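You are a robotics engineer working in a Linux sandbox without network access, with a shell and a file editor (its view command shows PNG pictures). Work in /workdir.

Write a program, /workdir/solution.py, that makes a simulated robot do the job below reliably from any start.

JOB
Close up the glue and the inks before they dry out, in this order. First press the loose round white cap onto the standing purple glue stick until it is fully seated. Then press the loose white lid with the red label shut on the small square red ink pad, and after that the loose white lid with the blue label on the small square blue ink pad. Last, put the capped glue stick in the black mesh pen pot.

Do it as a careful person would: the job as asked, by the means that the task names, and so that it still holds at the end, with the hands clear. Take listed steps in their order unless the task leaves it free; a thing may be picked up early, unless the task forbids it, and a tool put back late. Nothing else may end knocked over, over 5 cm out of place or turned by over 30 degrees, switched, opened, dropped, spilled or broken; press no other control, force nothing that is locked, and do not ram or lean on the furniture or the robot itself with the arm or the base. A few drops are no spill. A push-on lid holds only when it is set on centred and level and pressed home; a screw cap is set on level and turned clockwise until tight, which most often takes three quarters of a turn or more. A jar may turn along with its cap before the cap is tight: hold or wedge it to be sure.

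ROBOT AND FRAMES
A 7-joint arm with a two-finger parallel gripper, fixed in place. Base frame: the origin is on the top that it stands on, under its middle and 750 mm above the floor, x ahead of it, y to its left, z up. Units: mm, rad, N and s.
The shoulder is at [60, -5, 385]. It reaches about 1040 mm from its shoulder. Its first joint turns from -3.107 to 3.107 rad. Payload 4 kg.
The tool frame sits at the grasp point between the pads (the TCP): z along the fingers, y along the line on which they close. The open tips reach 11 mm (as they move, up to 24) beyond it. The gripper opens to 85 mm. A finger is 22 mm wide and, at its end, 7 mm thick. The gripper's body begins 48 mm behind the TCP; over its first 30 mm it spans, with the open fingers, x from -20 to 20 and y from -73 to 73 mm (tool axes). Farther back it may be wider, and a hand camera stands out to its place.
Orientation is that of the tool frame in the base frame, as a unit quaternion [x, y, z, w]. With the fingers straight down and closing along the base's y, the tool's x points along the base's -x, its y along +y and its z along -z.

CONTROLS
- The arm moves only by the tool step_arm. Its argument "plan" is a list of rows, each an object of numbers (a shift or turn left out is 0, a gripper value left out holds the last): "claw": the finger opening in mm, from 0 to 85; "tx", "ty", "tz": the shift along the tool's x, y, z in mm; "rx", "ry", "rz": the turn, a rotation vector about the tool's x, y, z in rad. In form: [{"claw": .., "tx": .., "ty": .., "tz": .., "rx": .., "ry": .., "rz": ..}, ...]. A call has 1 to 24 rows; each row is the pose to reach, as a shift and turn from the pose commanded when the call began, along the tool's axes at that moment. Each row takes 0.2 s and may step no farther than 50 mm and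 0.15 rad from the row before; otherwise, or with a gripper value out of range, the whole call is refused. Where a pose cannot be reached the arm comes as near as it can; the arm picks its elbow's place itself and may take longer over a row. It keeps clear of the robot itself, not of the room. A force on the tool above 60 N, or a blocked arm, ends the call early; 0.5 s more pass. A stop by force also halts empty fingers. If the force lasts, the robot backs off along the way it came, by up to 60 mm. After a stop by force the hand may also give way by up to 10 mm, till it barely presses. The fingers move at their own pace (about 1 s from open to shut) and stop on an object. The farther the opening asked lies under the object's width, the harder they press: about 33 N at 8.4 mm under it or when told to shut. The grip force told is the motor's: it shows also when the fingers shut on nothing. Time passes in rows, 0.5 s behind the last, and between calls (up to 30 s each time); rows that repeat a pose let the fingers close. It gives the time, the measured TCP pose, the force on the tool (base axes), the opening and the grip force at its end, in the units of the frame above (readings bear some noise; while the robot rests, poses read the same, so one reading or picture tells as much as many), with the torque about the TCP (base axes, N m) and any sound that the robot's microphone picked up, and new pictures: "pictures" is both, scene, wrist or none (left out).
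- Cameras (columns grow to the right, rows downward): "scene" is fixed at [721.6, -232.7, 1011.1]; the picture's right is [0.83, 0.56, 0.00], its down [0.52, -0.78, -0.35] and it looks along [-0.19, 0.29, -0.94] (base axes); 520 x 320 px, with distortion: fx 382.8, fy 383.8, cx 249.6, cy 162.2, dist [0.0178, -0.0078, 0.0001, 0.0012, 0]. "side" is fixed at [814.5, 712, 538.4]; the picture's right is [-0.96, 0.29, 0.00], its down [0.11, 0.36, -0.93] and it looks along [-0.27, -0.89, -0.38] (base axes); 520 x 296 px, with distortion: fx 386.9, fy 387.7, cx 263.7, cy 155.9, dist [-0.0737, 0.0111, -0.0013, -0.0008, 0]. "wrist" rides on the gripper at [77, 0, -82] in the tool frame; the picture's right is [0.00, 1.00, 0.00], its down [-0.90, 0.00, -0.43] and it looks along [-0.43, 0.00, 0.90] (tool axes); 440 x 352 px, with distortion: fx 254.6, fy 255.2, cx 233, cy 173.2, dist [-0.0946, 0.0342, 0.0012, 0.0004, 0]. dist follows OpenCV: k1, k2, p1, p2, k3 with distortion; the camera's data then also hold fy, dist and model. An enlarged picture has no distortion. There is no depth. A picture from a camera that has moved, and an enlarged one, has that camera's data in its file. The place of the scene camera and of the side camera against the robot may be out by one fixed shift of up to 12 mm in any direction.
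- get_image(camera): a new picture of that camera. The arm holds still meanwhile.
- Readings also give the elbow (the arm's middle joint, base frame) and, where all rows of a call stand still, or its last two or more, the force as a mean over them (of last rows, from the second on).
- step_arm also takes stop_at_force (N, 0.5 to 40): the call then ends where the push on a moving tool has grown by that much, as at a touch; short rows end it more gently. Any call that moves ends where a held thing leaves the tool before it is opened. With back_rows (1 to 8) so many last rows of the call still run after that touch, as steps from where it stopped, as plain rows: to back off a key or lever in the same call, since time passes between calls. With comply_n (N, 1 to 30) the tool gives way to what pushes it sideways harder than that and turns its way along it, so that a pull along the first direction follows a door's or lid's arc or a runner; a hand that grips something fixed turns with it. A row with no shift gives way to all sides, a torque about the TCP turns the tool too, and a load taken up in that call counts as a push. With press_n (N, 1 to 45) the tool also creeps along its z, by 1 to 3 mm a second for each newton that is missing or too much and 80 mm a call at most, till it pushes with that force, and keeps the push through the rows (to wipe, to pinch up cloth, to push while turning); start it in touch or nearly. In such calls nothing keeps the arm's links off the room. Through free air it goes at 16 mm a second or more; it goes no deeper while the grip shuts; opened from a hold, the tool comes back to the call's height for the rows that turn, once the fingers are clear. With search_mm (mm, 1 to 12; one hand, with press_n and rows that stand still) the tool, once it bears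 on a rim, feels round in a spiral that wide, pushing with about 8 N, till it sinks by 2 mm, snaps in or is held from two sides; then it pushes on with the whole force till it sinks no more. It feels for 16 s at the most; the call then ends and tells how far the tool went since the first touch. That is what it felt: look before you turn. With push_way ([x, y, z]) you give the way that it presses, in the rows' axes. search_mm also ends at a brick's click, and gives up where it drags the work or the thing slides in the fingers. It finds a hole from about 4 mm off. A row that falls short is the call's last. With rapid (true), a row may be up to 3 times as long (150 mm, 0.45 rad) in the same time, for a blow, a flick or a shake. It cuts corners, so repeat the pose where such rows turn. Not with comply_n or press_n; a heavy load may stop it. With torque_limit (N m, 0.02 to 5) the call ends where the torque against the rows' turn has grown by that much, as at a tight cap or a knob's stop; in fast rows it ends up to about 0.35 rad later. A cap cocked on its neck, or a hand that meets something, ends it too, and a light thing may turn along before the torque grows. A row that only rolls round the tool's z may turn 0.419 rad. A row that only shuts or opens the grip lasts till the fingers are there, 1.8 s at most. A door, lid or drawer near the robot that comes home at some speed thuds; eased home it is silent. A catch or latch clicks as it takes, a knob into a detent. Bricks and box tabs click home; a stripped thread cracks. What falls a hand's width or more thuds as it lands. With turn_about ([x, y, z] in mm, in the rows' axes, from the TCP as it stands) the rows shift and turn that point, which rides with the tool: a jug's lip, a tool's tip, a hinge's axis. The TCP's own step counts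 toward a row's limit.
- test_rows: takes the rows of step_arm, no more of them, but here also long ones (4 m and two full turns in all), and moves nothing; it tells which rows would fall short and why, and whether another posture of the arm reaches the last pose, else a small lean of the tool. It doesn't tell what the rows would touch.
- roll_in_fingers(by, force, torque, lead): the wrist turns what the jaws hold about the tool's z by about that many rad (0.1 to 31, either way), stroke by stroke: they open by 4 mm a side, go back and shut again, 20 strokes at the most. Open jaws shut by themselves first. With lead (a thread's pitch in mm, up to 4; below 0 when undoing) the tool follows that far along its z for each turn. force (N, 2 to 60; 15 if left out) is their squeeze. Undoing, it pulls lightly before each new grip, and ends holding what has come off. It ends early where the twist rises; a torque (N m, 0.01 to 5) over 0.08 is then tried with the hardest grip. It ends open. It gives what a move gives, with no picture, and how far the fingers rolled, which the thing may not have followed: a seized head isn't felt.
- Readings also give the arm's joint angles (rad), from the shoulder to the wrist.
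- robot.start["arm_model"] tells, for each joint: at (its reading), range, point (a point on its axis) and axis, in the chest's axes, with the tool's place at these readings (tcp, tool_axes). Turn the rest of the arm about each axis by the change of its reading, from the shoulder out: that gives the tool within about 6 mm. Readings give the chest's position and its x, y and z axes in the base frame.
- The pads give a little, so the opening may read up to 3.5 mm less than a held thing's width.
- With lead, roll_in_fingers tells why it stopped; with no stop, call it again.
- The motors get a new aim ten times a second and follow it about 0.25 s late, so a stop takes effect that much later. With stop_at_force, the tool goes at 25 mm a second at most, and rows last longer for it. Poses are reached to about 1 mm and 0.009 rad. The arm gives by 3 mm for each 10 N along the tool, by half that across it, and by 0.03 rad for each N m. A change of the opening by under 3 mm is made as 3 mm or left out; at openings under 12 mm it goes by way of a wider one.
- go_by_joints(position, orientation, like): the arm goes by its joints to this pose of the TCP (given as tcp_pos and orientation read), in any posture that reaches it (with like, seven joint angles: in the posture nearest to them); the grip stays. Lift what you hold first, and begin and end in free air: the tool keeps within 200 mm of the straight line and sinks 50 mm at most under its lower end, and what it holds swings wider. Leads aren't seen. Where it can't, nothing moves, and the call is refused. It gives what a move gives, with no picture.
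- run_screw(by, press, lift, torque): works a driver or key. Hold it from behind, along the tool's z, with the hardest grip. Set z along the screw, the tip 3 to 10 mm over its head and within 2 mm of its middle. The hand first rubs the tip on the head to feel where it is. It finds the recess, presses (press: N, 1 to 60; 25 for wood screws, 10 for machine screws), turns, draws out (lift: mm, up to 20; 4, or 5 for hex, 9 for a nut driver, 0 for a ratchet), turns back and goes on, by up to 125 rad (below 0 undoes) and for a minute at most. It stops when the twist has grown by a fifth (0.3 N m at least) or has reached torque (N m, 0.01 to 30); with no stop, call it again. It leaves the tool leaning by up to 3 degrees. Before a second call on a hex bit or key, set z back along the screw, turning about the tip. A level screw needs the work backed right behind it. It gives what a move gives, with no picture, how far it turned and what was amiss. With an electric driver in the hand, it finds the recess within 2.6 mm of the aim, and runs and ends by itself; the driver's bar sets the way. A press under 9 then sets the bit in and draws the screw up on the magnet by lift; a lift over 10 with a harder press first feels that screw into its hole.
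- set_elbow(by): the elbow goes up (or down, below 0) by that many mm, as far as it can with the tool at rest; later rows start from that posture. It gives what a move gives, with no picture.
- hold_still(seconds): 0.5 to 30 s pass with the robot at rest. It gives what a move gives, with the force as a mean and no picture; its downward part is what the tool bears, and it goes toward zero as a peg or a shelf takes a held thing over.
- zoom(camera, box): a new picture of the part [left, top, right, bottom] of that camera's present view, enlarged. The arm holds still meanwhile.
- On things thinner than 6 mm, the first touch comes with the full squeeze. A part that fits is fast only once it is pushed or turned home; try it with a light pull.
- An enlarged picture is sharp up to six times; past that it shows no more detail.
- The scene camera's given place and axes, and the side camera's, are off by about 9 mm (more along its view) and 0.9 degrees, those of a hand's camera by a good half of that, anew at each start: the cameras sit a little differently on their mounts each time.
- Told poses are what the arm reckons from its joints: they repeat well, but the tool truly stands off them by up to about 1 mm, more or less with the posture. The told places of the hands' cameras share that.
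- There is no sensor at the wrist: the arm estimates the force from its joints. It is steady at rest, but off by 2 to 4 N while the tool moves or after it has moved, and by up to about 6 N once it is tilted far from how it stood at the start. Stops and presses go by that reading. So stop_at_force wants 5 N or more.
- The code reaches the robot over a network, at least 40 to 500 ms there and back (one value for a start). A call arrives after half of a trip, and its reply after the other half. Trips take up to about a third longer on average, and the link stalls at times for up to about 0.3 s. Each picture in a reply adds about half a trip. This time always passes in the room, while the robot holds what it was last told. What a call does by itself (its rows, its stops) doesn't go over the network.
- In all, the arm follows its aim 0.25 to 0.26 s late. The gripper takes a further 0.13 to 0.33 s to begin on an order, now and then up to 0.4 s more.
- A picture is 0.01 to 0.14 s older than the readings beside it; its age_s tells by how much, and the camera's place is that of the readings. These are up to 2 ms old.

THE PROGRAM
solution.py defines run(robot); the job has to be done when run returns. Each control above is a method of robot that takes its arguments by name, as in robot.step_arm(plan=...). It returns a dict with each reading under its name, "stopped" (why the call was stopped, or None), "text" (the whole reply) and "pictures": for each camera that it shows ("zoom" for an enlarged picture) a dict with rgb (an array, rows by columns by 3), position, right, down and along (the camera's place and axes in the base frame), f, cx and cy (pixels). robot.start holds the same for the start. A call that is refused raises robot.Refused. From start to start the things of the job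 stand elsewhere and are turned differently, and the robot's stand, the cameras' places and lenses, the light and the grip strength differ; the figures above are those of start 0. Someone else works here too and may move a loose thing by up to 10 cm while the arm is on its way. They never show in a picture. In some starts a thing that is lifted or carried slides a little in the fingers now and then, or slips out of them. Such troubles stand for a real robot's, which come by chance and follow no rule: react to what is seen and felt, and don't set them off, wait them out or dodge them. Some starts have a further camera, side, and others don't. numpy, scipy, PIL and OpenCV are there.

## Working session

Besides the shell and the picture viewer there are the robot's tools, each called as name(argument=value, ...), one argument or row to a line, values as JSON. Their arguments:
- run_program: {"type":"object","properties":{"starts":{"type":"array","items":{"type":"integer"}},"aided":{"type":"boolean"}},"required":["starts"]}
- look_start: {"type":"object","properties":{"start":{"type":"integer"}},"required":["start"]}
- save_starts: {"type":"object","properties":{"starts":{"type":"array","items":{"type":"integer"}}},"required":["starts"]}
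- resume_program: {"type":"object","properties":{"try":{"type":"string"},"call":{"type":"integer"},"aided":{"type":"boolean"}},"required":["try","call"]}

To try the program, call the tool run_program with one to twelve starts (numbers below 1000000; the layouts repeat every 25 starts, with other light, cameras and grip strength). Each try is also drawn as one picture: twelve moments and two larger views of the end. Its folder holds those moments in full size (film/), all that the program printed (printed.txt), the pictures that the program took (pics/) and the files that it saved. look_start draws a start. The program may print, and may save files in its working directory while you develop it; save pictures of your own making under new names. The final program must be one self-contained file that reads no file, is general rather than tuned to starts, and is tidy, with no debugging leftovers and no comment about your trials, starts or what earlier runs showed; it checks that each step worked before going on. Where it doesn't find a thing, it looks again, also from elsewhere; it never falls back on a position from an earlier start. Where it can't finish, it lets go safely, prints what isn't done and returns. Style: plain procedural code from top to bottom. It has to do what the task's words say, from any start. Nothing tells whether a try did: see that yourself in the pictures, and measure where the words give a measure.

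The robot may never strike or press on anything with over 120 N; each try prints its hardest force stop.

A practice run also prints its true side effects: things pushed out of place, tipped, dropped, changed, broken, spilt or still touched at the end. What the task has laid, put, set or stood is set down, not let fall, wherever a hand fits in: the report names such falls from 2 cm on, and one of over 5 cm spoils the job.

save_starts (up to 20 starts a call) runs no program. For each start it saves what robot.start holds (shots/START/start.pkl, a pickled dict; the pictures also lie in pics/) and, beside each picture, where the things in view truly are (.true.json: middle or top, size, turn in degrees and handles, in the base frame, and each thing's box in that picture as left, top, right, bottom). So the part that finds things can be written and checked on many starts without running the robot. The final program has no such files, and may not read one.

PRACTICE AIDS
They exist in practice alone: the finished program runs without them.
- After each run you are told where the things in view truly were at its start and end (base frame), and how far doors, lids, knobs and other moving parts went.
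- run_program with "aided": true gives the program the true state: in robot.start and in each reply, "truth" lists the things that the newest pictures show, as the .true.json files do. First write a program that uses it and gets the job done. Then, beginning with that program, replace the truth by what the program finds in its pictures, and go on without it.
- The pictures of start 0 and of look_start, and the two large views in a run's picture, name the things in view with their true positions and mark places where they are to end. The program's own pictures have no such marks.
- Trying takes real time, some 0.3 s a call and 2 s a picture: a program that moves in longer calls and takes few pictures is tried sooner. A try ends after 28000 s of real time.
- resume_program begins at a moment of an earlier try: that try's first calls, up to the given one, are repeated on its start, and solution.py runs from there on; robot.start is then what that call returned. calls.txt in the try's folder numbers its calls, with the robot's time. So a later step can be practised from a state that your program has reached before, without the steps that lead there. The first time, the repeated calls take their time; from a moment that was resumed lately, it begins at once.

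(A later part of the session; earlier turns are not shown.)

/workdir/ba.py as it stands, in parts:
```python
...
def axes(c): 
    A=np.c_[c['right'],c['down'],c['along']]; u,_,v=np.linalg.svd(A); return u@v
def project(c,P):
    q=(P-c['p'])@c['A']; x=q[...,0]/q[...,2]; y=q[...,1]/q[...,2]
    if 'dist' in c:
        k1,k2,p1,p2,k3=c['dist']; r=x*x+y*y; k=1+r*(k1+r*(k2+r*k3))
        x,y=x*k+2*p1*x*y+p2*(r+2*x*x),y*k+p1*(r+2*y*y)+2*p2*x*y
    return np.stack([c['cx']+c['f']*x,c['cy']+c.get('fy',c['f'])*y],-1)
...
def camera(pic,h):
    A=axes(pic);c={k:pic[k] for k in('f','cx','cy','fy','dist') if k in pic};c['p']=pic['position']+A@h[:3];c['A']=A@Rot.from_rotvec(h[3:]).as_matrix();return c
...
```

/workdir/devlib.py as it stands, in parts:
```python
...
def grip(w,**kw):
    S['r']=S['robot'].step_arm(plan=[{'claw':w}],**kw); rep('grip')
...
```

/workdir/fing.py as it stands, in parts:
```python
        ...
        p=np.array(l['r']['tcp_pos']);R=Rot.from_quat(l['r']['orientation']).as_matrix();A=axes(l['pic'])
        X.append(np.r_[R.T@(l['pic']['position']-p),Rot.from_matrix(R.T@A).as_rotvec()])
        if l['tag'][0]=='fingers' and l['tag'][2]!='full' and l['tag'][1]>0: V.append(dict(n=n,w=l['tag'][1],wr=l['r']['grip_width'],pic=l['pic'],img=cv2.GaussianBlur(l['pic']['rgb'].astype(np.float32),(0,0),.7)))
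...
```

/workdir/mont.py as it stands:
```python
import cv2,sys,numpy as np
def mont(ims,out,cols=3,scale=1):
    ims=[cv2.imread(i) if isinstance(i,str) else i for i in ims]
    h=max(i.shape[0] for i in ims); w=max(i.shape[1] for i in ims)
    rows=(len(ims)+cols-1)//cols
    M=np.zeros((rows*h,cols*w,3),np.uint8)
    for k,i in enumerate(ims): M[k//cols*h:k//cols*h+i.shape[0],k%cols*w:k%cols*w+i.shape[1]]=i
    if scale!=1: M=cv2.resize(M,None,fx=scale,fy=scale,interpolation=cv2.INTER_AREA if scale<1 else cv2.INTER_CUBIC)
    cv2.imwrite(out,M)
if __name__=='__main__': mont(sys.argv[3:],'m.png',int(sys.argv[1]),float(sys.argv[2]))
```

View /workdir/m.png

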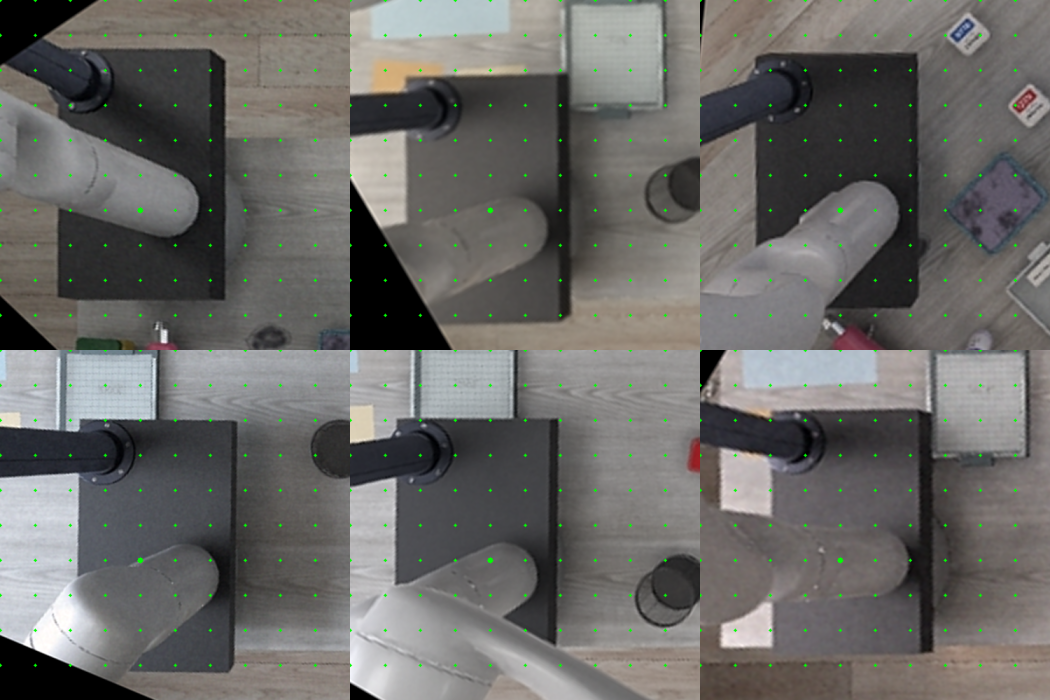

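run_program(
  starts=[5],
  aided=true,
)

```text
start 5: the program ran to its end; ended at 13 s after 9 calls; force stops 0; side effects: none; picture: runs/007_start5/film.png
truly, at the start (base frame, mm): purple glue stick middle [864.0, 92.0, 44.0], turned 4.0 degrees; red ink pad middle [571.0, -182.0, 10.0], turned -70.0 degrees; blue ink pad middle [568.0, -79.0, 10.0], turned -114.0 degrees; pen pot middle [820.0, 20.0, 49.0], turned -1.0 degrees; black ink pad middle [496.0, -380.0, 11.0], turned 161.0 degrees; black ink pad lid middle [496.0, -380.0, 6.0], turned 161.0 degrees; small acrylic block middle [580.0, -286.0, 12.0], turned -175.0 degrees; dog stamp middle [598.0, -372.0, 19.0], turned 180.0 degrees; red ink pad lid middle [430.0, -150.0, 6.0], turned 180.0 degrees; bone stamp middle [327.0, -390.0, 6.0], turned 180.0 degrees; large acrylic block middle [597.0, -373.0, 9.0], turned 0.0 degrees; stamp case lid middle [285.0, -369.0, 16.0], turned to -0.0 degrees (shut 0.0, open 178.0); bowl stamp middle [285.0, -344.0, 6.0], turned 180.0 degrees; stamp scrubbing pad middle [290.0, -220.0, 7.0], turned 180.0 degrees; stamp case middle [285.0, -367.0, 5.0], turned 180.0 degrees; mister pump head middle [125.0, -350.0, 111.0], slid to -0.0 (shut 0.0, open 5.0)
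truly, at the end (base frame, mm): purple glue stick middle [864.0, 92.0, 44.0], turned 4.0 degrees; red ink pad middle [571.0, -182.0, 10.0], turned -70.0 degrees; blue ink pad middle [568.0, -79.0, 10.0], turned -114.0 degrees; pen pot middle [820.0, 20.0, 49.0], turned -1.0 degrees; blue ink pad lid middle [440.0, -10.0, 6.0], turned 180.0 degrees; red ink pad lid middle [430.0, -150.0, 6.0], turned 180.0 degrees; purple glue stick cap middle [660.0, -100.0, 15.0], turned 180.0 degrees; stamp scrubbing pad middle [290.0, -220.0, 7.0], turned 180.0 degrees
truly, parts that move: stamp case lid turns from 0 (shut) to 178 (open) degrees: -0 at the start, -0 to -0 on the way, -0 at the end; mister pump head slides from 0 (shut) to 5 (open) mm: -0 at the start, -0 to -0 on the way, -0 at the end
```

```bash
cd /workdir; cat > v5.py <<'E'
from ba import *
ims=[]
L=pickle.load(open('runs/007_start5/data.pkl','rb'))
for i,(pic,(p,R)) in enumerate(L):
    c=camera(pic,np.zeros(6));A,Z=np.meshgrid(np.arange(-130,130,.5),np.arange(-230,50,.5))
    P=np.stack([A,0*A,Z] if i==0 else [0*A,A,Z],-1);uv=project(c,P@R.T+p).astype(np.float32)
    im=cv2.remap(pic['rgb'][...,::-1].copy(),uv[...,0],uv[...,1],cv2.INTER_CUBIC);im=(255*(im/255.)**.6).astype(np.uint8)
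    for x in range(-120,130,20):
        for z in range(-220,50,20): cv2.circle(im,((x+130)*2,(z+230)*2),3 if x%100==0 and z%100==0 else 1,(0,255,0),-1)
    ims.append(im)
mont(ims,'m.png',3,1)
E
python3 v5.py
```

```text
(no output)
```

View /workdir/m.png

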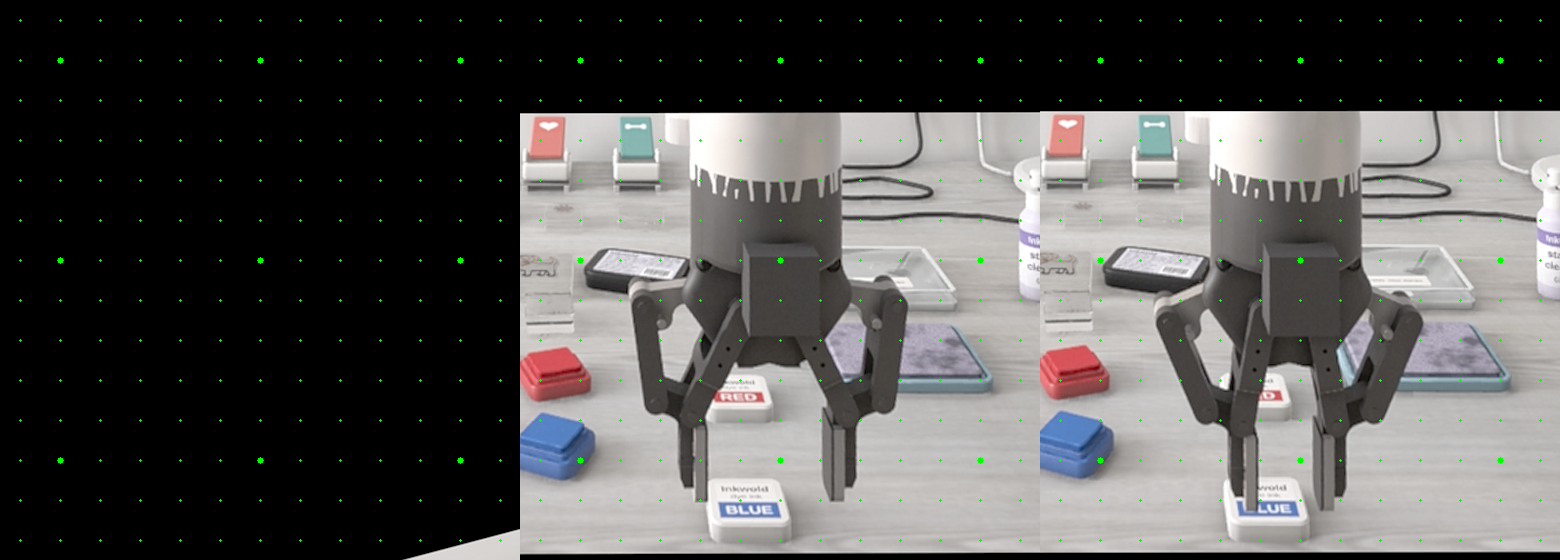

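save_starts(
  starts=[25,26,27,28,29,30,31,32,33,34,35,36,37,38,39,52,57,60,61,63],
)

```text
shots/25: start.pkl, pics/000_scene.true.json, pics/000_wrist.true.json, pics/000_side.true.json
shots/26: start.pkl, pics/000_scene.true.json, pics/000_wrist.true.json, pics/000_side.true.json
shots/27: start.pkl, pics/000_scene.true.json, pics/000_wrist.true.json, pics/000_side.true.json
shots/28: start.pkl, pics/000_scene.true.json, pics/000_wrist.true.json, pics/000_side.true.json
shots/29: start.pkl, pics/000_scene.true.json, pics/000_wrist.true.json, pics/000_side.true.json
shots/30: start.pkl, pics/000_scene.true.json, pics/000_wrist.true.json, pics/000_side.true.json
shots/31: start.pkl, pics/000_scene.true.json, pics/000_wrist.true.json, pics/000_side.true.json
shots/32: start.pkl, pics/000_scene.true.json, pics/000_wrist.true.json, pics/000_side.true.json
shots/33: start.pkl, pics/000_scene.true.json, pics/000_wrist.true.json, pics/000_side.true.json
shots/34: start.pkl, pics/000_scene.true.json, pics/000_wrist.true.json, pics/000_side.true.json
shots/35: start.pkl, pics/000_scene.true.json, pics/000_wrist.true.json, pics/000_side.true.json
shots/36: start.pkl, pics/000_scene.true.json, pics/000_wrist.true.json, pics/000_side.true.json
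shots/37: start.pkl, pics/000_scene.true.json, pics/000_wrist.true.json, pics/000_side.true.json
shots/38: start.pkl, pics/000_scene.true.json, pics/000_wrist.true.json, pics/000_side.true.json
shots/39: start.pkl, pics/000_scene.true.json, pics/000_wrist.true.json, pics/000_side.true.json
shots/52: start.pkl, pics/000_scene.true.json, pics/000_wrist.true.json, pics/000_side.true.json
shots/57: start.pkl, pics/000_scene.true.json, pics/000_wrist.true.json, pics/000_side.true.json
shots/60: start.pkl, pics/000_scene.true.json, pics/000_wrist.true.json, pics/000_side.true.json
shots/61: start.pkl, pics/000_scene.true.json, pics/000_wrist.true.json, pics/000_side.true.json
shots/63: start.pkl, pics/000_scene.true.json, pics/000_wrist.true.json, pics/000_side.true.json
```

```bash
cd /workdir; cat > v6.py <<'E'
from ba import *
import json,os
ims=[]
for n in sorted(map(int,os.listdir('shots'))):
    s=pickle.load(open(f'shots/{n}/start.pkl','rb'));im=s['pictures']['scene']['rgb'];out=[]
    for t in json.load(open(f'shots/{n}/pics/000_scene.true.json'))['things']:
        if t['name'] in('red ink pad','blue ink pad','purple glue stick','pen pot') and 'box' in t:
            a,b,c,d=t['box'];p=im[b:d,a:c].reshape(-1,3).astype(float)+4
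            k={'red ink pad':p[:,0]/p[:,1],'blue ink pad':p[:,2]/p[:,0],'purple glue stick':p[:,2]/p[:,1],'pen pot':-p.sum(1)}[t['name']]
            out.append(t['name'][:3]+str(np.median(p[k>=np.percentile(k,75)]-4,0).astype(int)))
    if n%3==0: print(n,'side' in s['pictures'],*out,np.median(im.reshape(-1,3),0))
    if n>=25: ims.append(im[...,::-1].copy())
    if 'side' not in s['pictures']: print('no side',n)
mont(ims,'m.png',5,.6)
E
python3 v6.py
```

```text
0 True pur[64 62 73] red[143  28  31] blu[ 33  67 133] pen[51 51 50] [120. 114. 107.]
3 True pur[64 51 66] red[150  26  28] blu[ 37  66 123] pen[51 45 43] [139. 122. 111.]
6 True pur[ 86  79 121] red[144  28  33] blu[ 34  73 150] pen[44 43 43] [138. 136. 136.]
9 True pur[ 87  81 109] red[148  28  35] blu[ 29  61 127] pen[44 43 45] [137. 134. 135.]
12 True pur[81 78 92] red[136  25  31] blu[ 35  71 144] pen[48 47 48] [130. 127. 125.]
27 True pur[64 52 74] red[151  25  30] blu[ 34  66 130] pen[40 36 35] [134. 121. 116.]
30 True pur[68 63 89] red[155  32  38] blu[ 35  75 152] pen[53 54 55] [145. 143. 138.]
33 True pur[ 86  80 104] red[150  30  35] blu[ 34  70 140] pen[55 55 56] [133. 132. 128.]
36 True pur[69 64 78] red[166  29  33] blu[ 26  57 115] pen[57 57 57] [128. 125. 121.]
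39 True pur[88 79 94] red[167  32  36] blu[ 37  71 138] pen[57 54 53] [160. 148. 141.]
57 True pur[75 62 90] red[134  23  25] blu[ 31  61 113] pen[39 36 32] [128. 120. 109.]
60 True pur[102  92 136] red[132  25  29] blu[ 30  64 131] pen[31 30 32] [119. 117. 119.]
63 True pur[119 103 124] red[174  34  37] blu[ 41  73 140] pen[77 70 68] [152. 135. 124.]
```

View /workdir/m.png

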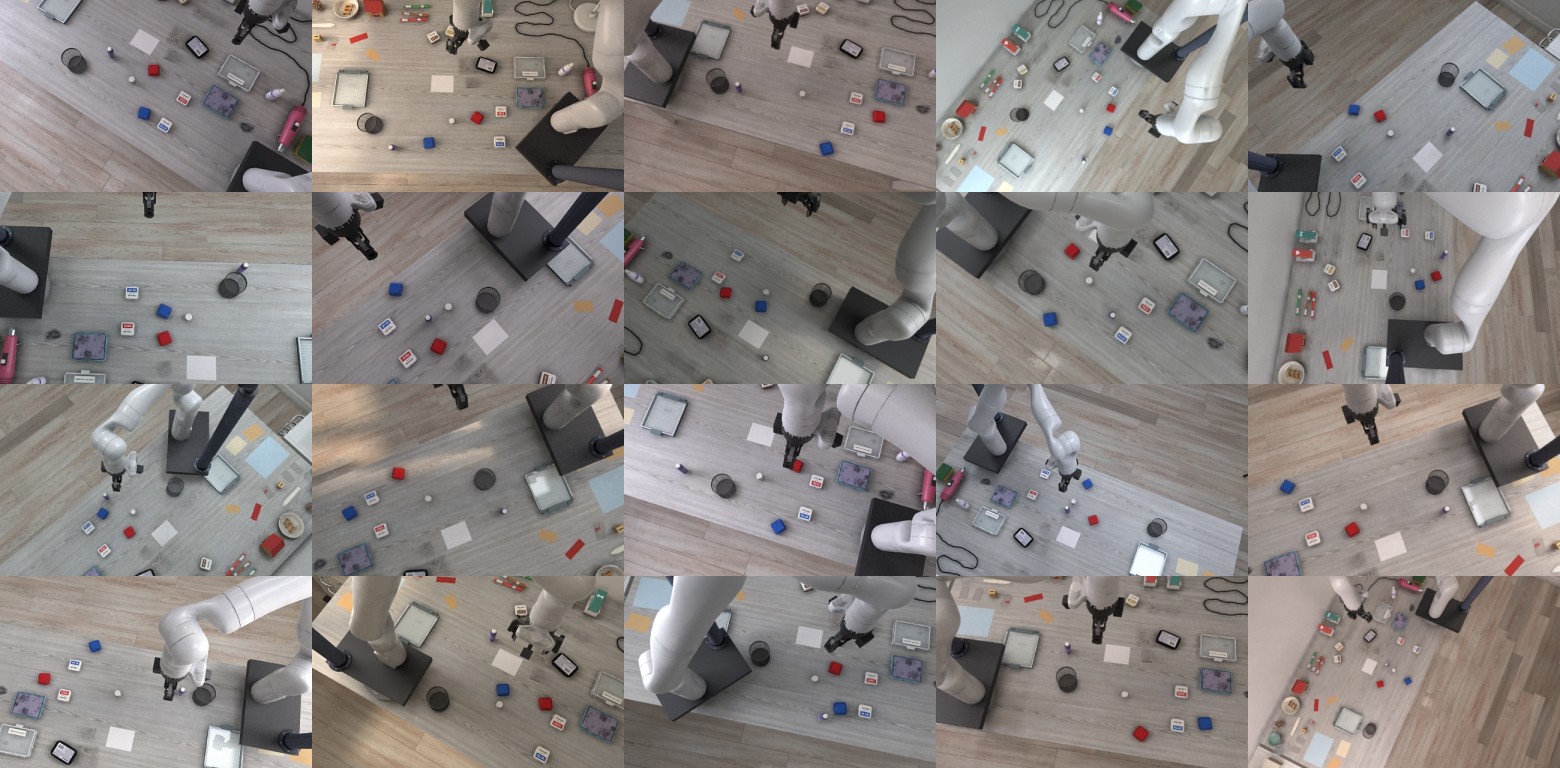

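```bash
mkdir -p /workdir/src; cd /workdir; cat > src/a_head.py <<'E'
"""Cap the glue stick, shut the red and the blue ink pad, and put the stick in the pen pot.

The fixed cameras tell roughly where things are. The hand camera, calibrated on the fingers,
then fits a model of each thing to the edges in its picture, on the table and in the grip.
Poses are 4 x 4 matrices in the base frame; lengths are in mm, forces in N.
"""
from types import SimpleNamespace

import cv2
import numpy as np
from scipy.ndimage import maximum_filter, maximum_filter1d
from scipy.spatial.transform import Rotation

UP = np.array([0.0, 0.0, 1.0])

# A shape is a stack of rounded squares (half width, corner radius, height) over its foot.
LID = [(25, 8.1, 0), (25, 8.1, 10.5), (23.5, 6.6, 12)]
PAD = [(25, 8.1, 1.2), (25, 8.1, 11), (24.45, 7.5, 12), (21.05, 4.6, 12), (20.55, 4.6, 15.3),
       (18, 3.1, 15.3), (18, 3.1, 18.95), (17, 2.2, 20)]
CAP = [(r, r, z) for r, z in [(12.48, 0), (12.48, 28), (11.46, 29)]]
BARREL = [(r, r, z) for r, z in [(12, 0), (12, 9.6), (12.43, 9.6), (12.43, 68)]]
STICK = BARREL + [(r, r, z) for r, z in [(9.74, 68), (9.74, 81.9), (8.37, 81.9), (8.2, 86.9)]]
CAPPED = BARREL + [(r, r, 68 + z) for _, r, z in CAP[1:]]
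POT = [(r, r, z) for r, z in [(39.5, 0), (40, 97), (37.5, 97.5)]]
LABEL = [(-18.95, -18.95, 12.17), (18.95, -18.95, 12.17), (18.95, -2.27, 12.17), (-18.95, -2.27, 12.17)]

# name: (shape, colour that marks it, middle of that colour, its size, turn after which it looks the same)
THINGS = {
    "cap": (CAP, "bright", (0, 0, 29), 23, None),
    "stick": (STICK, "purple", (0, 0, 55), 28, None),
    "capped stick": (CAPPED, "purple", (0, 0, 45), 28, None),
    "red lid": (LID, "red", (0, -10.6, 12), 26, 360),
    "blue lid": (LID, "blue", (0, -10.6, 12), 26, 360),
    "red pad": (PAD, "red", (0, 0, 12), 50, 90),
    "blue pad": (PAD, "blue", (0, 0, 12), 50, 90),
    "pot": (POT, "dark", (0, 0, 30), 80, None),
}


# ---------------------------------------------------------------- poses

def pose(position, axes=np.eye(3)):
    result = np.eye(4)
    result[:3, :3], result[:3, 3] = axes, position
    return result


def shift(x=0.0, y=0.0, z=0.0):
    return pose([x, y, z])


def turn(x=0.0, y=0.0, z=0.0):
    return pose([0, 0, 0], cv2.Rodrigues(np.array([x, y, z], float))[0])


def inverse(frame):
    return pose(-frame[:3, :3].T @ frame[:3, 3], frame[:3, :3].T)


def carry_points(frame, points):
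    return np.asarray(points, float) @ frame[:3, :3].T + frame[:3, 3]


def nudged(frame, step, pivot):
    """The frame shifted by step[:3] and turned by step[3:] about a point, along the base's axes."""
    return shift(*(pivot + step[:3])) @ turn(*step[3:]) @ shift(*-pivot) @ frame


def rotation_vector(frame):
    return Rotation.from_matrix(frame[:3, :3]).as_rotvec()


def unit(vectors):
    return vectors / np.maximum(np.linalg.norm(vectors, axis=-1, keepdims=True), 1e-9)


def ramp(value, low, high):
    return np.clip((value - low) / (high - low), 0, 1)


def apart(a, b):
    """Distance between two poses over the table."""
    return np.linalg.norm(a[:2, 3] - b[:2, 3])


E
cat > src/b_vision.py <<'E'
# ---------------------------------------------------------------- pictures

def camera_pose(picture):
    u, _, v = np.linalg.svd(np.column_stack([picture["right"], picture["down"], picture["along"]]))
    return pose(picture["position"], u @ v)


def make_view(picture, camera):
    """A picture with its camera, and how well each pixel fits each colour."""
    rgb = cv2.GaussianBlur(np.asarray(picture["rgb"], np.float32), (0, 0), 0.7)
    lit = rgb[::3, ::3].reshape(-1, 3)
    plain = lit[(lit.min(1) > 0.72 * lit.max(1)) & (lit.max(1) > 0.45 * np.percentile(lit, 80))]
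    grey = np.median(plain if len(plain) > 50 else lit, axis=0)
    r, g, b = np.moveaxis(np.log((rgb + 8) / (grey + 8)), 2, 0)
    light = (r + g + b) / 3
    tint = np.maximum(np.maximum(r, g), b) - np.minimum(np.minimum(r, g), b)
    colours = {
        "red": ramp(r - np.maximum(g, b), 0.15, 0.7) * ramp(g - b, 0.35, 0.15),
        "blue": ramp(b - r, 0.2, 0.7) * ramp(g - r, 0.03, 0.2) * ramp(b - g, 0.08, 0.25),
        "purple": ramp(b - g, 0.06, 0.28) * ramp(g - r, 0.12, 0.0) * ramp(b - r, -0.02, 0.08),
        "pale": ramp(tint, 0.32, 0.18) * ramp(light, -1.0, -0.6),
        "dark": ramp(light, -0.25, -0.65) * ramp(tint, 0.35, 0.2),
        "bright": light - tint,
    }
    return SimpleNamespace(rgb=rgb, colours=colours, camera=camera, free=np.ones(light.shape, np.float32),
                           focal=np.array([picture["f"], picture.get("fy", picture["f"])]),
                           centre=np.array([picture["cx"], picture["cy"]]),
                           lens=picture.get("dist", np.zeros(5)))


def project(view, points):
    local = carry_points(inverse(view.camera), points)
    depth = np.maximum(local[..., 2], 1.0)
    x, y = local[..., 0] / depth, local[..., 1] / depth
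    k1, k2, p1, p2, k3 = view.lens
    rr = np.minimum(x * x + y * y, 2.0)
    k = 1 + rr * (k1 + rr * (k2 + rr * k3))
    bent = [x * k + 2 * p1 * x * y + p2 * (rr + 2 * x * x), y * k + p1 * (rr + 2 * y * y) + 2 * p2 * x * y]
    return np.clip(np.stack(bent, -1) * view.focal + view.centre, -5000, 5000)


def pixels_per_mm(view, point):
    return view.focal[0] / max(carry_points(inverse(view.camera), point)[2], 20.0)


def sample(image, pixels, border=cv2.BORDER_REPLICATE):
    pixels = np.asarray(pixels, np.float32)
    grid = pixels if pixels.ndim == 3 else pixels[None]
    values = cv2.remap(image, grid[..., 0], grid[..., 1], cv2.INTER_LINEAR, borderMode=border)
    return values if pixels.ndim == 3 else values[0]


def in_sight(view, pixels):
    return sample(view.free, pixels, cv2.BORDER_CONSTANT) > 0.9


def hide(view, points):
    """Leave out of the view what lies behind the hull of these points."""
    cv2.fillConvexPoly(view.free, cv2.convexHull(np.rint(project(view, points)).astype(np.int32)), 0.0)


# ---------------------------------------------------------------- models

def ring(half, radius, height):
    """Points round one level of a shape, and their outward directions."""
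    if half - radius < 0.01:
        angles = np.arange(48) * np.pi / 24
        corners = np.zeros((48, 2))
    else:
        angles = np.concatenate([np.radians([0] * 10 + [22.5, 45, 67.5]) + k * np.pi / 2 for k in range(4)])
        side = np.column_stack([np.ones(13), np.r_[np.linspace(-0.9, 0.9, 10), 1, 1, 1]])
        corners = np.vstack([side, side[:, ::-1] * [-1, 1], -side, side[:, ::-1] * [1, -1]])
    outward = np.column_stack([np.cos(angles), np.sin(angles), 0 * angles])
    return np.column_stack([corners * (half - radius), height + 0 * angles]) + radius * outward, outward


def all_rings(shape):
    return np.vstack([ring(*level)[0] for level in shape])


def unhidden(shape, points, eye):
    """Which points of a shape the shape itself does not hide from the eye."""
    half, radius, height = np.array(shape, float).T
    height = height + 1e-4 * np.arange(len(height))
    steps = np.array([0.4, 0.8, 1.5, 2.5, 4, 6, 9, 13, 18, 24, 32, 42, 55, 70])
    probes = points[:, None] + unit(eye - points)[:, None] * steps[:, None]
    z = probes[..., 2]
    corner = np.interp(z, height, radius)
    beyond = np.maximum(np.abs(probes[..., :2]) - (np.interp(z, height, half) - corner)[..., None], 0)
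    solid = (np.linalg.norm(beyond, axis=-1) < corner - 0.05) & (z > height[0] + 0.05) & (z < height[-1] - 0.05)
    return ~solid.any(1)


def line(start, end, count):
    return np.linspace(start, end, count), np.tile(unit(np.subtract(end, start)), (count, 1))


def outline(name, frame, view):
    """Points on the edges of a thing that the camera sees, and the edges' directions."""
    shape = THINGS[name][0]
    eye = carry_points(inverse(frame), view.camera[:3, 3])
    edges = [(points, np.cross(UP, outward)) for points, outward in (ring(*level) for level in shape)]
    for (half, radius, low), (_, _, high) in zip(shape, shape[1:]):
        distance = np.hypot(*eye[:2])
        if half == radius and high - low > 5 and distance > radius + 3:
            for side in (-1, 1):
                angle = np.arctan2(eye[1], eye[0]) + side * np.arccos(radius / distance)
                x, y = radius * np.cos(angle), radius * np.sin(angle)
                edges.append(line((x, y, low + 1), (x, y, high - 1), int(np.clip((high - low) / 2, 6, 20))))
    if shape is LID:
        edges += [[part[1:-1] for part in line(a, b, 16)] for a, b in zip(LABEL, LABEL[1:] + LABEL[:1])]
    points, directions = (np.vstack(parts) for parts in zip(*edges))
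    seen = unhidden(shape, points, eye)
    return carry_points(frame, points[seen]), directions[seen] @ frame[:3, :3].T


def painted(name):
    """Patches of a thing's surface as (colour, points)."""
    shape, colour = THINGS[name][:2]

    def rings(*levels):
        return np.vstack([ring(*level)[0][::2] for level in levels])

    def round_rings(*levels):
        return rings(*[(r, r, z) for r, z in levels])

    if shape is LID:
        label = [(x, y, 12.2) for x in np.linspace(-17, 17, 9) for y in (-17.3, -3.9)]
        return [(colour, np.array(label)), ("pale", rings((21.5, 5, 12.2), (25, 8.1, 6)))]
    if shape is PAD:
        return [(colour, rings((8, 2, 20), (15, 2, 20), (23, 6, 12), (25, 8.1, 7)))]
    if shape is CAP:
        return [("pale", round_rings((4, 29), (9, 29), (12.5, 7), (12.5, 21), (9, 0)))]
    if shape is POT:
        return [(colour, round_rings((38.8, 97.5), (39.6, 4)))]
    barrel = round_rings((12.5, 16), (12.5, 28), (12.5, 40), (12.5, 52), (12.5, 64))
    if shape is STICK:
        return [(colour, np.vstack([barrel, round_rings((11.2, 68), (9.8, 75))])), ("pale", round_rings((5, 87)))]
    return [(colour, barrel), ("pale", round_rings((6, 97), (12.5, 74), (12.5, 80), (12.5, 90)))]


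# ---------------------------------------------------------------- fitting

def edge_profiles(view, points, directions, pivot, reach):
    """Edge strength across each model edge, and how a small motion moves the model across it."""
    pixels = project(view, points)
    seen = in_sight(view, pixels)
    if seen.sum() < 20:
        return None
    points, pixels = points[seen], pixels[seen]
    along = unit(project(view, points + 0.1 * directions[seen]) - pixels)
    across = along[:, ::-1] * [-1, 1]
    slide = np.column_stack([((project(view, points + 0.1 * axis) - pixels) * across).sum(1) * 10
                             for axis in np.eye(3)])
    offsets = np.arange(-np.ceil(reach) - 1, np.ceil(reach) + 1.1, 0.5)
    centres = pixels[:, None] + across[:, None] * offsets[:, None]
    spread = min(3.0, 1.2 * pixels_per_mm(view, pivot))
    colours = sum(sample(view.rgb, centres + t * along[:, None]) for t in np.linspace(-spread, spread, 5)) / 5
    strength = np.linalg.norm(np.gradient(colours, 0.5, axis=1), axis=2)
    return offsets, strength, np.hstack([slide, np.cross(points - pivot, slide)])


def credit(strength):
    return strength ** 2 / (strength ** 2 + 12)


def best_shift(view, edges, pivot, ways, span):
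    """The shift along the given ways, up to span, that lays the model's edges best on the picture's."""
    scale = pixels_per_mm(view, pivot)
    found = edge_profiles(view, *edges, pivot, 2 * span * scale + 2)
    if found is None:
        return np.zeros(3), 0.0
    offsets, strength, motion = found
    strength = credit(strength) + 0.15 * np.log1p(strength / 4)
    grid = np.stack(np.meshgrid(*[np.linspace(-1, 1, 17 if len(ways) == 2 else 13)] * len(ways)), -1)
    grid = grid.reshape(-1, len(ways)) @ ways
    best = np.zeros(3)
    for size in (span, span / 4, span / 12):
        widened = maximum_filter1d(strength, 1 + 2 * int(size / 8 * scale), axis=1)
        shifts = best + size * grid
        columns = np.clip(np.rint((shifts @ motion[:, :3].T - offsets[0]) * 2), 0, len(offsets) - 1).astype(int)
        scores = widened[np.arange(len(widened)), columns].mean(1)
        best = shifts[scores.argmax()]
    return best, scores.max()


def refine(views, edges_at, frame, pivot, leeway):
    """Pull a model onto the nearest edges; leeway is the 6 x 6 covariance of its pose.

    Gives the pose and the share of the model's edges that the pictures bear out.
    """
    moved, support = np.zeros(6), 0.0
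    stiffness = np.linalg.inv(leeway)
    for window in (0.7, 0.5, 0.35, 0.25, 0.2, 0.2):
        normal, pull, hits = stiffness.copy(), -stiffness @ moved, []
        for view in views:
            width = max(1.0, window * pixels_per_mm(view, pivot))
            found = edge_profiles(view, *edges_at(nudged(frame, moved, pivot), view), pivot + moved[:3], 2 * width)
            if found is None:
                continue
            offsets, strength, motion = found
            rows = np.arange(len(strength))
            peaks = strength >= maximum_filter1d(strength, 3, axis=1)
            k = 1 + (np.sqrt(strength) * peaks * np.exp(-0.5 * (offsets / width) ** 2))[:, 1:-1].argmax(1)
            before, top, after = strength[rows, k - 1], strength[rows, k], strength[rows, k + 1]
            miss = offsets[k] + 0.25 * np.clip((before - after) / np.minimum(before - 2 * top + after, -1e-6), -1, 1)
            weight = credit(top) * peaks[rows, k] / (1 + (1.6 * miss / width) ** 2)
            normal += motion.T @ (motion * weight[:, None])
            pull += motion.T @ (miss * weight)
            hits.append(credit(top) * peaks[rows, k] * (np.abs(miss) < width))
        if not hits:
            return frame, 0.0
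        moved = moved + np.linalg.solve(normal, pull)
        support = np.concatenate(hits).mean()
    return nudged(frame, moved, pivot), support


def colour_match(name, frame, view):
    """How well the picture's colours on and round a thing fit it, from 0 to 1."""
    shape, colour = THINGS[name][:2]
    eye = carry_points(inverse(frame), view.camera[:3, 3])
    match, brightness = 1.0, []
    for paint, points in painted(name):
        points = points[unhidden(shape, points, eye)]
        if len(points) == 0:
            continue
        pixels = project(view, carry_points(frame, points))
        seen = in_sight(view, pixels)
        if seen.mean() < 0.4:
            return 0.0
        match *= sample(view.colours[paint], pixels[seen]).mean()
        brightness.append(np.percentile(sample(view.colours["bright"], pixels[seen]), 75))
    pixels = project(view, carry_points(frame, all_rings(shape)))
    hull = pixels[cv2.convexHull(pixels.astype(np.float32), returnPoints=False)[:, 0]]
    hull = np.vstack([hull + t * (np.roll(hull, 1, 0) - hull) for t in (0, 0.33, 0.67)])
    around = hull + unit(hull - pixels.mean(0)) * (1.5 + 3 * pixels_per_mm(view, frame[:3, 3]))
    around = around[in_sight(view, around)]
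    if len(around) == 0:
        return 0.0
    outside = sample(view.colours[colour], around)
    if colour == "bright":
        return match * (0.4 + 0.6 * ramp(brightness[0] - np.median(outside), 0.0, 0.15))
    return match * (1 - outside.mean())


def middle(name, frame):
    return carry_points(frame, [0, 0, THINGS[name][0][-1][2] / 2])


def fit(name, guesses, view, span, leeway, ways=np.eye(3)[:2]):
    """The pose near one of the guesses that explains the picture best, and its score."""
    tried = []
    for guess in guesses:
        step, score = best_shift(view, outline(name, guess, view), middle(name, guess), ways, span)
        tried.append((shift(*step) @ guess, score * (0.3 + colour_match(name, shift(*step) @ guess, view))))
    results = []
    for frame, _ in sorted(tried, key=lambda entry: -entry[1])[:3]:
        frame, support = refine([view], lambda at, seen: outline(name, at, seen), frame, middle(name, frame), leeway)
        results.append((frame, support * colour_match(name, frame, view)))
    return max(results, key=lambda entry: entry[1])


def spots(name, view, around, radius):
    """Places within a radius where the thing's colour shows in about its size, best first."""
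    _, colour, mark, size, _ = THINGS[name]
    step = size / 12
    ticks = np.arange(-radius - 2 * size, radius + 2 * size, step)
    places = np.stack([*np.meshgrid(around[0] + ticks, around[1] + ticks), np.full((len(ticks),) * 2, mark[2])], -1)
    pixels = project(view, places)
    seen = in_sight(view, pixels).astype(np.float32)
    flat = sample(view.colours[colour], pixels)

    def blurred(sigma):
        return cv2.GaussianBlur(flat * seen, (0, 0), sigma) / (cv2.GaussianBlur(seen, (0, 0), sigma) + 1e-3)

    response = blurred(3) - blurred(9)
    if colour == "bright":
        rim = [np.roll(blurred(1.5), (round(10 * np.cos(a)), round(10 * np.sin(a))), (0, 1))
               for a in np.arange(12) * np.pi / 6]
        response = np.minimum(2 * response, blurred(2.5) - np.sort(rim, axis=0)[-2])
    near = np.linalg.norm(places[..., :2] - around[:2], axis=-1) < radius
    peaks = (response == maximum_filter(response, 9)) & (response > 0.03) & near & (seen > 0)
    return places[peaks][np.argsort(-response[peaks])[:25]]


def guesses_at(name, view, spot):
    """The likeliest poses of a thing whose colour shows at this spot, with their colour match."""
    _, _, mark, _, period = THINGS[name]
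    frames = [shift(*spot) @ turn(z=yaw) @ shift(*-np.array(mark))
              for yaw in np.radians(np.arange(0, period or 1, 10))]
    matches = np.array([colour_match(name, frame, view) for frame in frames])
    return [frames[k] for k in np.argsort(-matches)[:6]], matches.max()


def resting_leeway(name):
    spin = 0.1 if THINGS[name][4] else 1e-4
    return np.diag(np.array([3, 3, 0.4, 0.002, 0.002, spin]) ** 2)


def recognise(name, view, around, radius):
    """Poses within a radius at which the picture may show the thing, with scores, best first."""
    found = []
    for rank, spot in enumerate(spots(name, view, around, radius)):
        guesses, match = guesses_at(name, view, spot)
        found.append((guesses, match / (1 + 0.15 * rank)))
    found = sorted(found, key=lambda entry: -entry[1])[:5]
    span = 8 + THINGS[name][3] / 5
    fits = [fit(name, guesses, view, span, resting_leeway(name)) for guesses, _ in found]
    return sorted(fits, key=lambda entry: -entry[1])


E
cat > t_scene.py <<'E'
import pickle,json,os,time,glob,sys
exec(open('src/a_head.py').read()+open('src/b_vision.py').read())
NM={'purple glue stick':'stick','purple glue stick cap':'cap','red ink pad':'red pad','blue ink pad':'blue pad','red ink pad lid':'red lid','blue ink pad lid':'blue lid','pen pot':'pot'}
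def truths(n):
    T={}
    for m in os.listdir('shots'):
        if int(m)%25==n%25:
            for f in glob.glob(f'shots/{m}/pics/*.true.json'):
                for t in json.load(open(f))['things']:
                    if t['name'] in NM and (int(m)==n or NM[t['name']] not in T): T[NM[t['name']]]=np.array(t['centre'])
    return T
if __name__=='__main__':
  for n in sorted(map(int,os.listdir('shots'))):
    s=pickle.load(open(f'shots/{n}/start.pkl','rb'));p=s['pictures'][sys.argv[1]];v=make_view(p,camera_pose(p));T=truths(n);t0=time.time();out=[]
    for name in NM.values():
        R=recognise(name,v,np.array([60.,0]),1050)
        if name in T:
            d=[np.linalg.norm(f[:2,3]-T[name][:2]) for f,_ in R];k=[i for i,x in enumerate(d) if x<55]
            out.append(f"{name}:"+(f"#{k[0]} {R[k[0]][1]:.2f}/{max([s for (f,s),x in zip(R,d) if x>=55]+[0]):.2f}" if k else 'MISS'))
        else: out.append(f"{name}:?{R[0][0][:2,3].round().astype(int).tolist()}{R[0][1]:.2f}" if R else name+':none')
    print(n,' '.join(out),f'{time.time()-t0:.1f}s')
E
OMP_NUM_THREADS=1 python3 t_scene.py scene
```

```text
0 stick:MISS cap:?[655, -98]0.91 red pad:#0 0.54/0.11 blue pad:#0 0.53/0.14 red lid:?[424, -148]0.36 blue lid:#0 0.46/0.14 pot:#0 0.45/0.19 3.2s
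1 stick:#0 0.38/0.17 cap:#0 0.99/0.69 red pad:#0 0.34/0.18 blue pad:#0 0.40/0.06 red lid:MISS blue lid:#3 0.13/0.15 pot:#0 0.32/0.11 2.9s
2 stick:#0 0.38/0.10 cap:#0 0.96/0.70 red pad:#0 0.38/0.35 blue pad:#0 0.43/0.06 red lid:?[681, 651]0.32 blue lid:?[781, -113]0.13 pot:#0 0.51/0.16 3.3s
3 stick:#0 0.46/0.20 cap:#0 0.91/0.58 red pad:#0 0.41/0.36 blue pad:#0 0.37/0.06 red lid:?[478, -658]0.30 blue lid:#4 0.09/0.15 pot:#0 0.52/0.18 2.7s
4 stick:MISS cap:?[387, 336]1.00 red pad:#0 0.30/0.16 blue pad:#0 0.53/0.13 red lid:?[747, -116]0.43 blue lid:#0 0.35/0.25 pot:MISS 3.3s
5 stick:#0 0.44/0.16 cap:?[659, -64]0.94 red pad:#0 0.51/0.11 blue pad:#0 0.63/0.16 red lid:#0 0.40/0.19 blue lid:#0 0.62/0.24 pot:#0 0.43/0.19 2.7s
6 stick:#0 0.56/0.14 cap:#0 0.89/0.72 red pad:#0 0.64/0.19 blue pad:#0 0.62/0.14 red lid:MISS blue lid:#0 0.56/0.22 pot:#0 0.45/0.16 2.7s
7 stick:#0 0.53/0.13 cap:#0 1.00/0.66 red pad:#0 0.38/0.25 blue pad:#0 0.59/0.10 red lid:MISS blue lid:#0 0.31/0.27 pot:#0 0.29/0.17 2.8s
8 stick:#0 0.50/0.17 cap:#0 0.91/0.70 red pad:#0 0.49/0.22 blue pad:#0 0.47/0.12 red lid:MISS blue lid:#0 0.35/0.24 pot:#0 0.60/0.16 2.9s
9 stick:#0 0.49/0.12 cap:#0 0.89/0.66 red pad:#0 0.54/0.07 blue pad:#0 0.61/0.10 red lid:#0 0.35/0.11 blue lid:#0 0.37/0.14 pot:#0 0.50/0.12 2.3s
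10 stick:#0 0.62/0.16 cap:#0 0.90/0.72 red pad:#0 0.52/0.29 blue pad:#0 0.43/0.05 red lid:MISS blue lid:#3 0.08/0.22 pot:#0 0.33/0.12 2.9s
11 stick:#0 0.51/0.18 cap:#0 0.98/0.73 red pad:#0 0.50/0.34 blue pad:#0 0.51/0.12 red lid:?[698, 674]0.38 blue lid:?[862, 14]0.25 pot:#0 0.55/0.22 2.9s
12 stick:MISS cap:#0 0.91/0.72 red pad:#0 0.42/0.29 blue pad:#0 0.49/0.08 red lid:MISS blue lid:#1 0.20/0.23 pot:#0 0.16/0.15 3.2s
13 stick:MISS cap:#0 0.99/0.92 red pad:#0 0.52/0.35 blue pad:#0 0.50/0.06 red lid:MISS blue lid:#4 0.09/0.18 pot:#0 0.23/0.18 2.7s
14 stick:#0 0.58/0.13 cap:#0 0.92/0.64 red pad:#0 0.44/0.32 blue pad:#0 0.63/0.12 red lid:?[712, 679]0.34 blue lid:?[908, -99]0.25 pot:#0 0.59/0.27 3.1s
25 stick:#0 0.56/0.17 cap:?[685, -108]0.91 red pad:#0 0.54/0.15 blue pad:#0 0.47/0.10 red lid:?[455, -161]0.43 blue lid:#0 0.43/0.18 pot:#0 0.65/0.12 2.7s
26 stick:#0 0.30/0.16 cap:#0 0.93/0.68 red pad:#0 0.57/0.22 blue pad:#0 0.46/0.10 red lid:MISS blue lid:#0 0.32/0.24 pot:#0 0.51/0.20 2.9s
27 stick:#0 0.55/0.14 cap:#0 0.92/0.51 red pad:#0 0.54/0.06 blue pad:#0 0.64/0.06 red lid:?[872, 169]0.24 blue lid:?[781, -98]0.21 pot:#0 0.64/0.14 2.4s
28 stick:#0 0.31/0.22 cap:#0 1.00/0.61 red pad:#0 0.45/0.32 blue pad:#0 0.42/0.06 red lid:?[506, -661]0.37 blue lid:#4 0.08/0.15 pot:#0 0.32/0.16 2.9s
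29 stick:#0 0.43/0.03 cap:?[376, 307]0.94 red pad:#0 0.44/0.24 blue pad:#0 0.39/0.09 red lid:?[978, 336]0.19 blue lid:#0 0.26/0.18 pot:#0 0.47/0.18 2.7s
30 stick:#0 0.46/0.12 cap:?[674, -102]0.92 red pad:#0 0.46/0.10 blue pad:#0 0.49/0.14 red lid:#0 0.44/0.20 blue lid:#0 0.51/0.16 pot:#0 0.46/0.11 3.1s
31 stick:#0 0.47/0.06 cap:#0 0.94/0.76 red pad:#0 0.55/0.18 blue pad:#0 0.55/0.12 red lid:MISS blue lid:#0 0.51/0.24 pot:#0 0.68/0.15 2.7s
32 stick:MISS cap:#0 0.91/0.88 red pad:#0 0.49/0.06 blue pad:#0 0.56/0.06 red lid:#0 0.22/0.17 blue lid:#0 0.12/0.11 pot:#0 0.50/0.27 2.4s
33 stick:#0 0.35/0.13 cap:#0 0.89/0.77 red pad:#0 0.49/0.08 blue pad:#0 0.44/0.07 red lid:#0 0.33/0.18 blue lid:#0 0.29/0.23 pot:#0 0.59/0.10 2.3s
34 stick:#0 0.63/0.22 cap:#0 0.85/0.66 red pad:#0 0.42/0.26 blue pad:#0 0.58/0.08 red lid:MISS blue lid:#3 0.12/0.17 pot:#0 0.30/0.16 2.9s
35 stick:#0 0.43/0.04 cap:#0 0.88/0.86 red pad:#0 0.34/0.26 blue pad:#0 0.41/0.08 red lid:MISS blue lid:#1 0.16/0.19 pot:MISS 2.9s
36 stick:#0 0.21/0.17 cap:#0 0.99/0.84 red pad:#0 0.57/0.19 blue pad:#0 0.42/0.07 red lid:?[205, 516]0.23 blue lid:?[866, 10]0.21 pot:#0 0.48/0.18 2.7s
37 stick:#0 0.52/0.09 cap:#0 0.92/0.67 red pad:#0 0.40/0.14 blue pad:#0 0.50/0.12 red lid:#0 0.39/0.26 blue lid:#0 0.45/0.19 pot:#0 0.69/0.12 2.6s
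38 stick:#0 0.61/0.13 cap:#0 0.93/0.78 red pad:#0 0.37/0.19 blue pad:#0 0.46/0.11 red lid:#0 0.15/0.13 blue lid:#0 0.22/0.18 pot:#0 0.37/0.16 2.6s
39 stick:#0 0.36/0.08 cap:#0 0.88/0.61 red pad:#0 0.51/0.17 blue pad:#0 0.50/0.07 red lid:?[202, 522]0.20 blue lid:?[900, -98]0.24 pot:#0 0.54/0.13 2.4s
52 stick:#0 0.44/0.16 cap:#0 0.90/0.75 red pad:#0 0.52/0.09 blue pad:#0 0.59/0.11 red lid:?[870, 142]0.34 blue lid:?[861, 2]0.37 pot:#0 0.51/0.17 2.3s
57 stick:#0 0.51/0.14 cap:#0 0.92/0.60 red pad:#0 0.67/0.22 blue pad:#0 0.60/0.08 red lid:MISS blue lid:#0 0.40/0.20 pot:#0 0.74/0.12 2.7s
60 stick:#0 0.57/0.12 cap:#0 0.93/0.70 red pad:#0 0.52/0.08 blue pad:#0 0.71/0.08 red lid:#0 0.38/0.20 blue lid:#0 0.37/0.21 pot:#0 0.57/0.14 2.3s
61 stick:#0 0.49/0.13 cap:#0 0.89/0.64 red pad:#0 0.58/0.31 blue pad:#0 0.58/0.05 red lid:?[732, 691]0.38 blue lid:?[977, 24]0.17 pot:#0 0.47/0.14 2.7s
63 stick:#0 0.32/0.21 cap:#0 0.99/0.86 red pad:#0 0.47/0.33 blue pad:#0 0.45/0.04 red lid:MISS blue lid:#3 0.07/0.10 pot:MISS 2.9s
```

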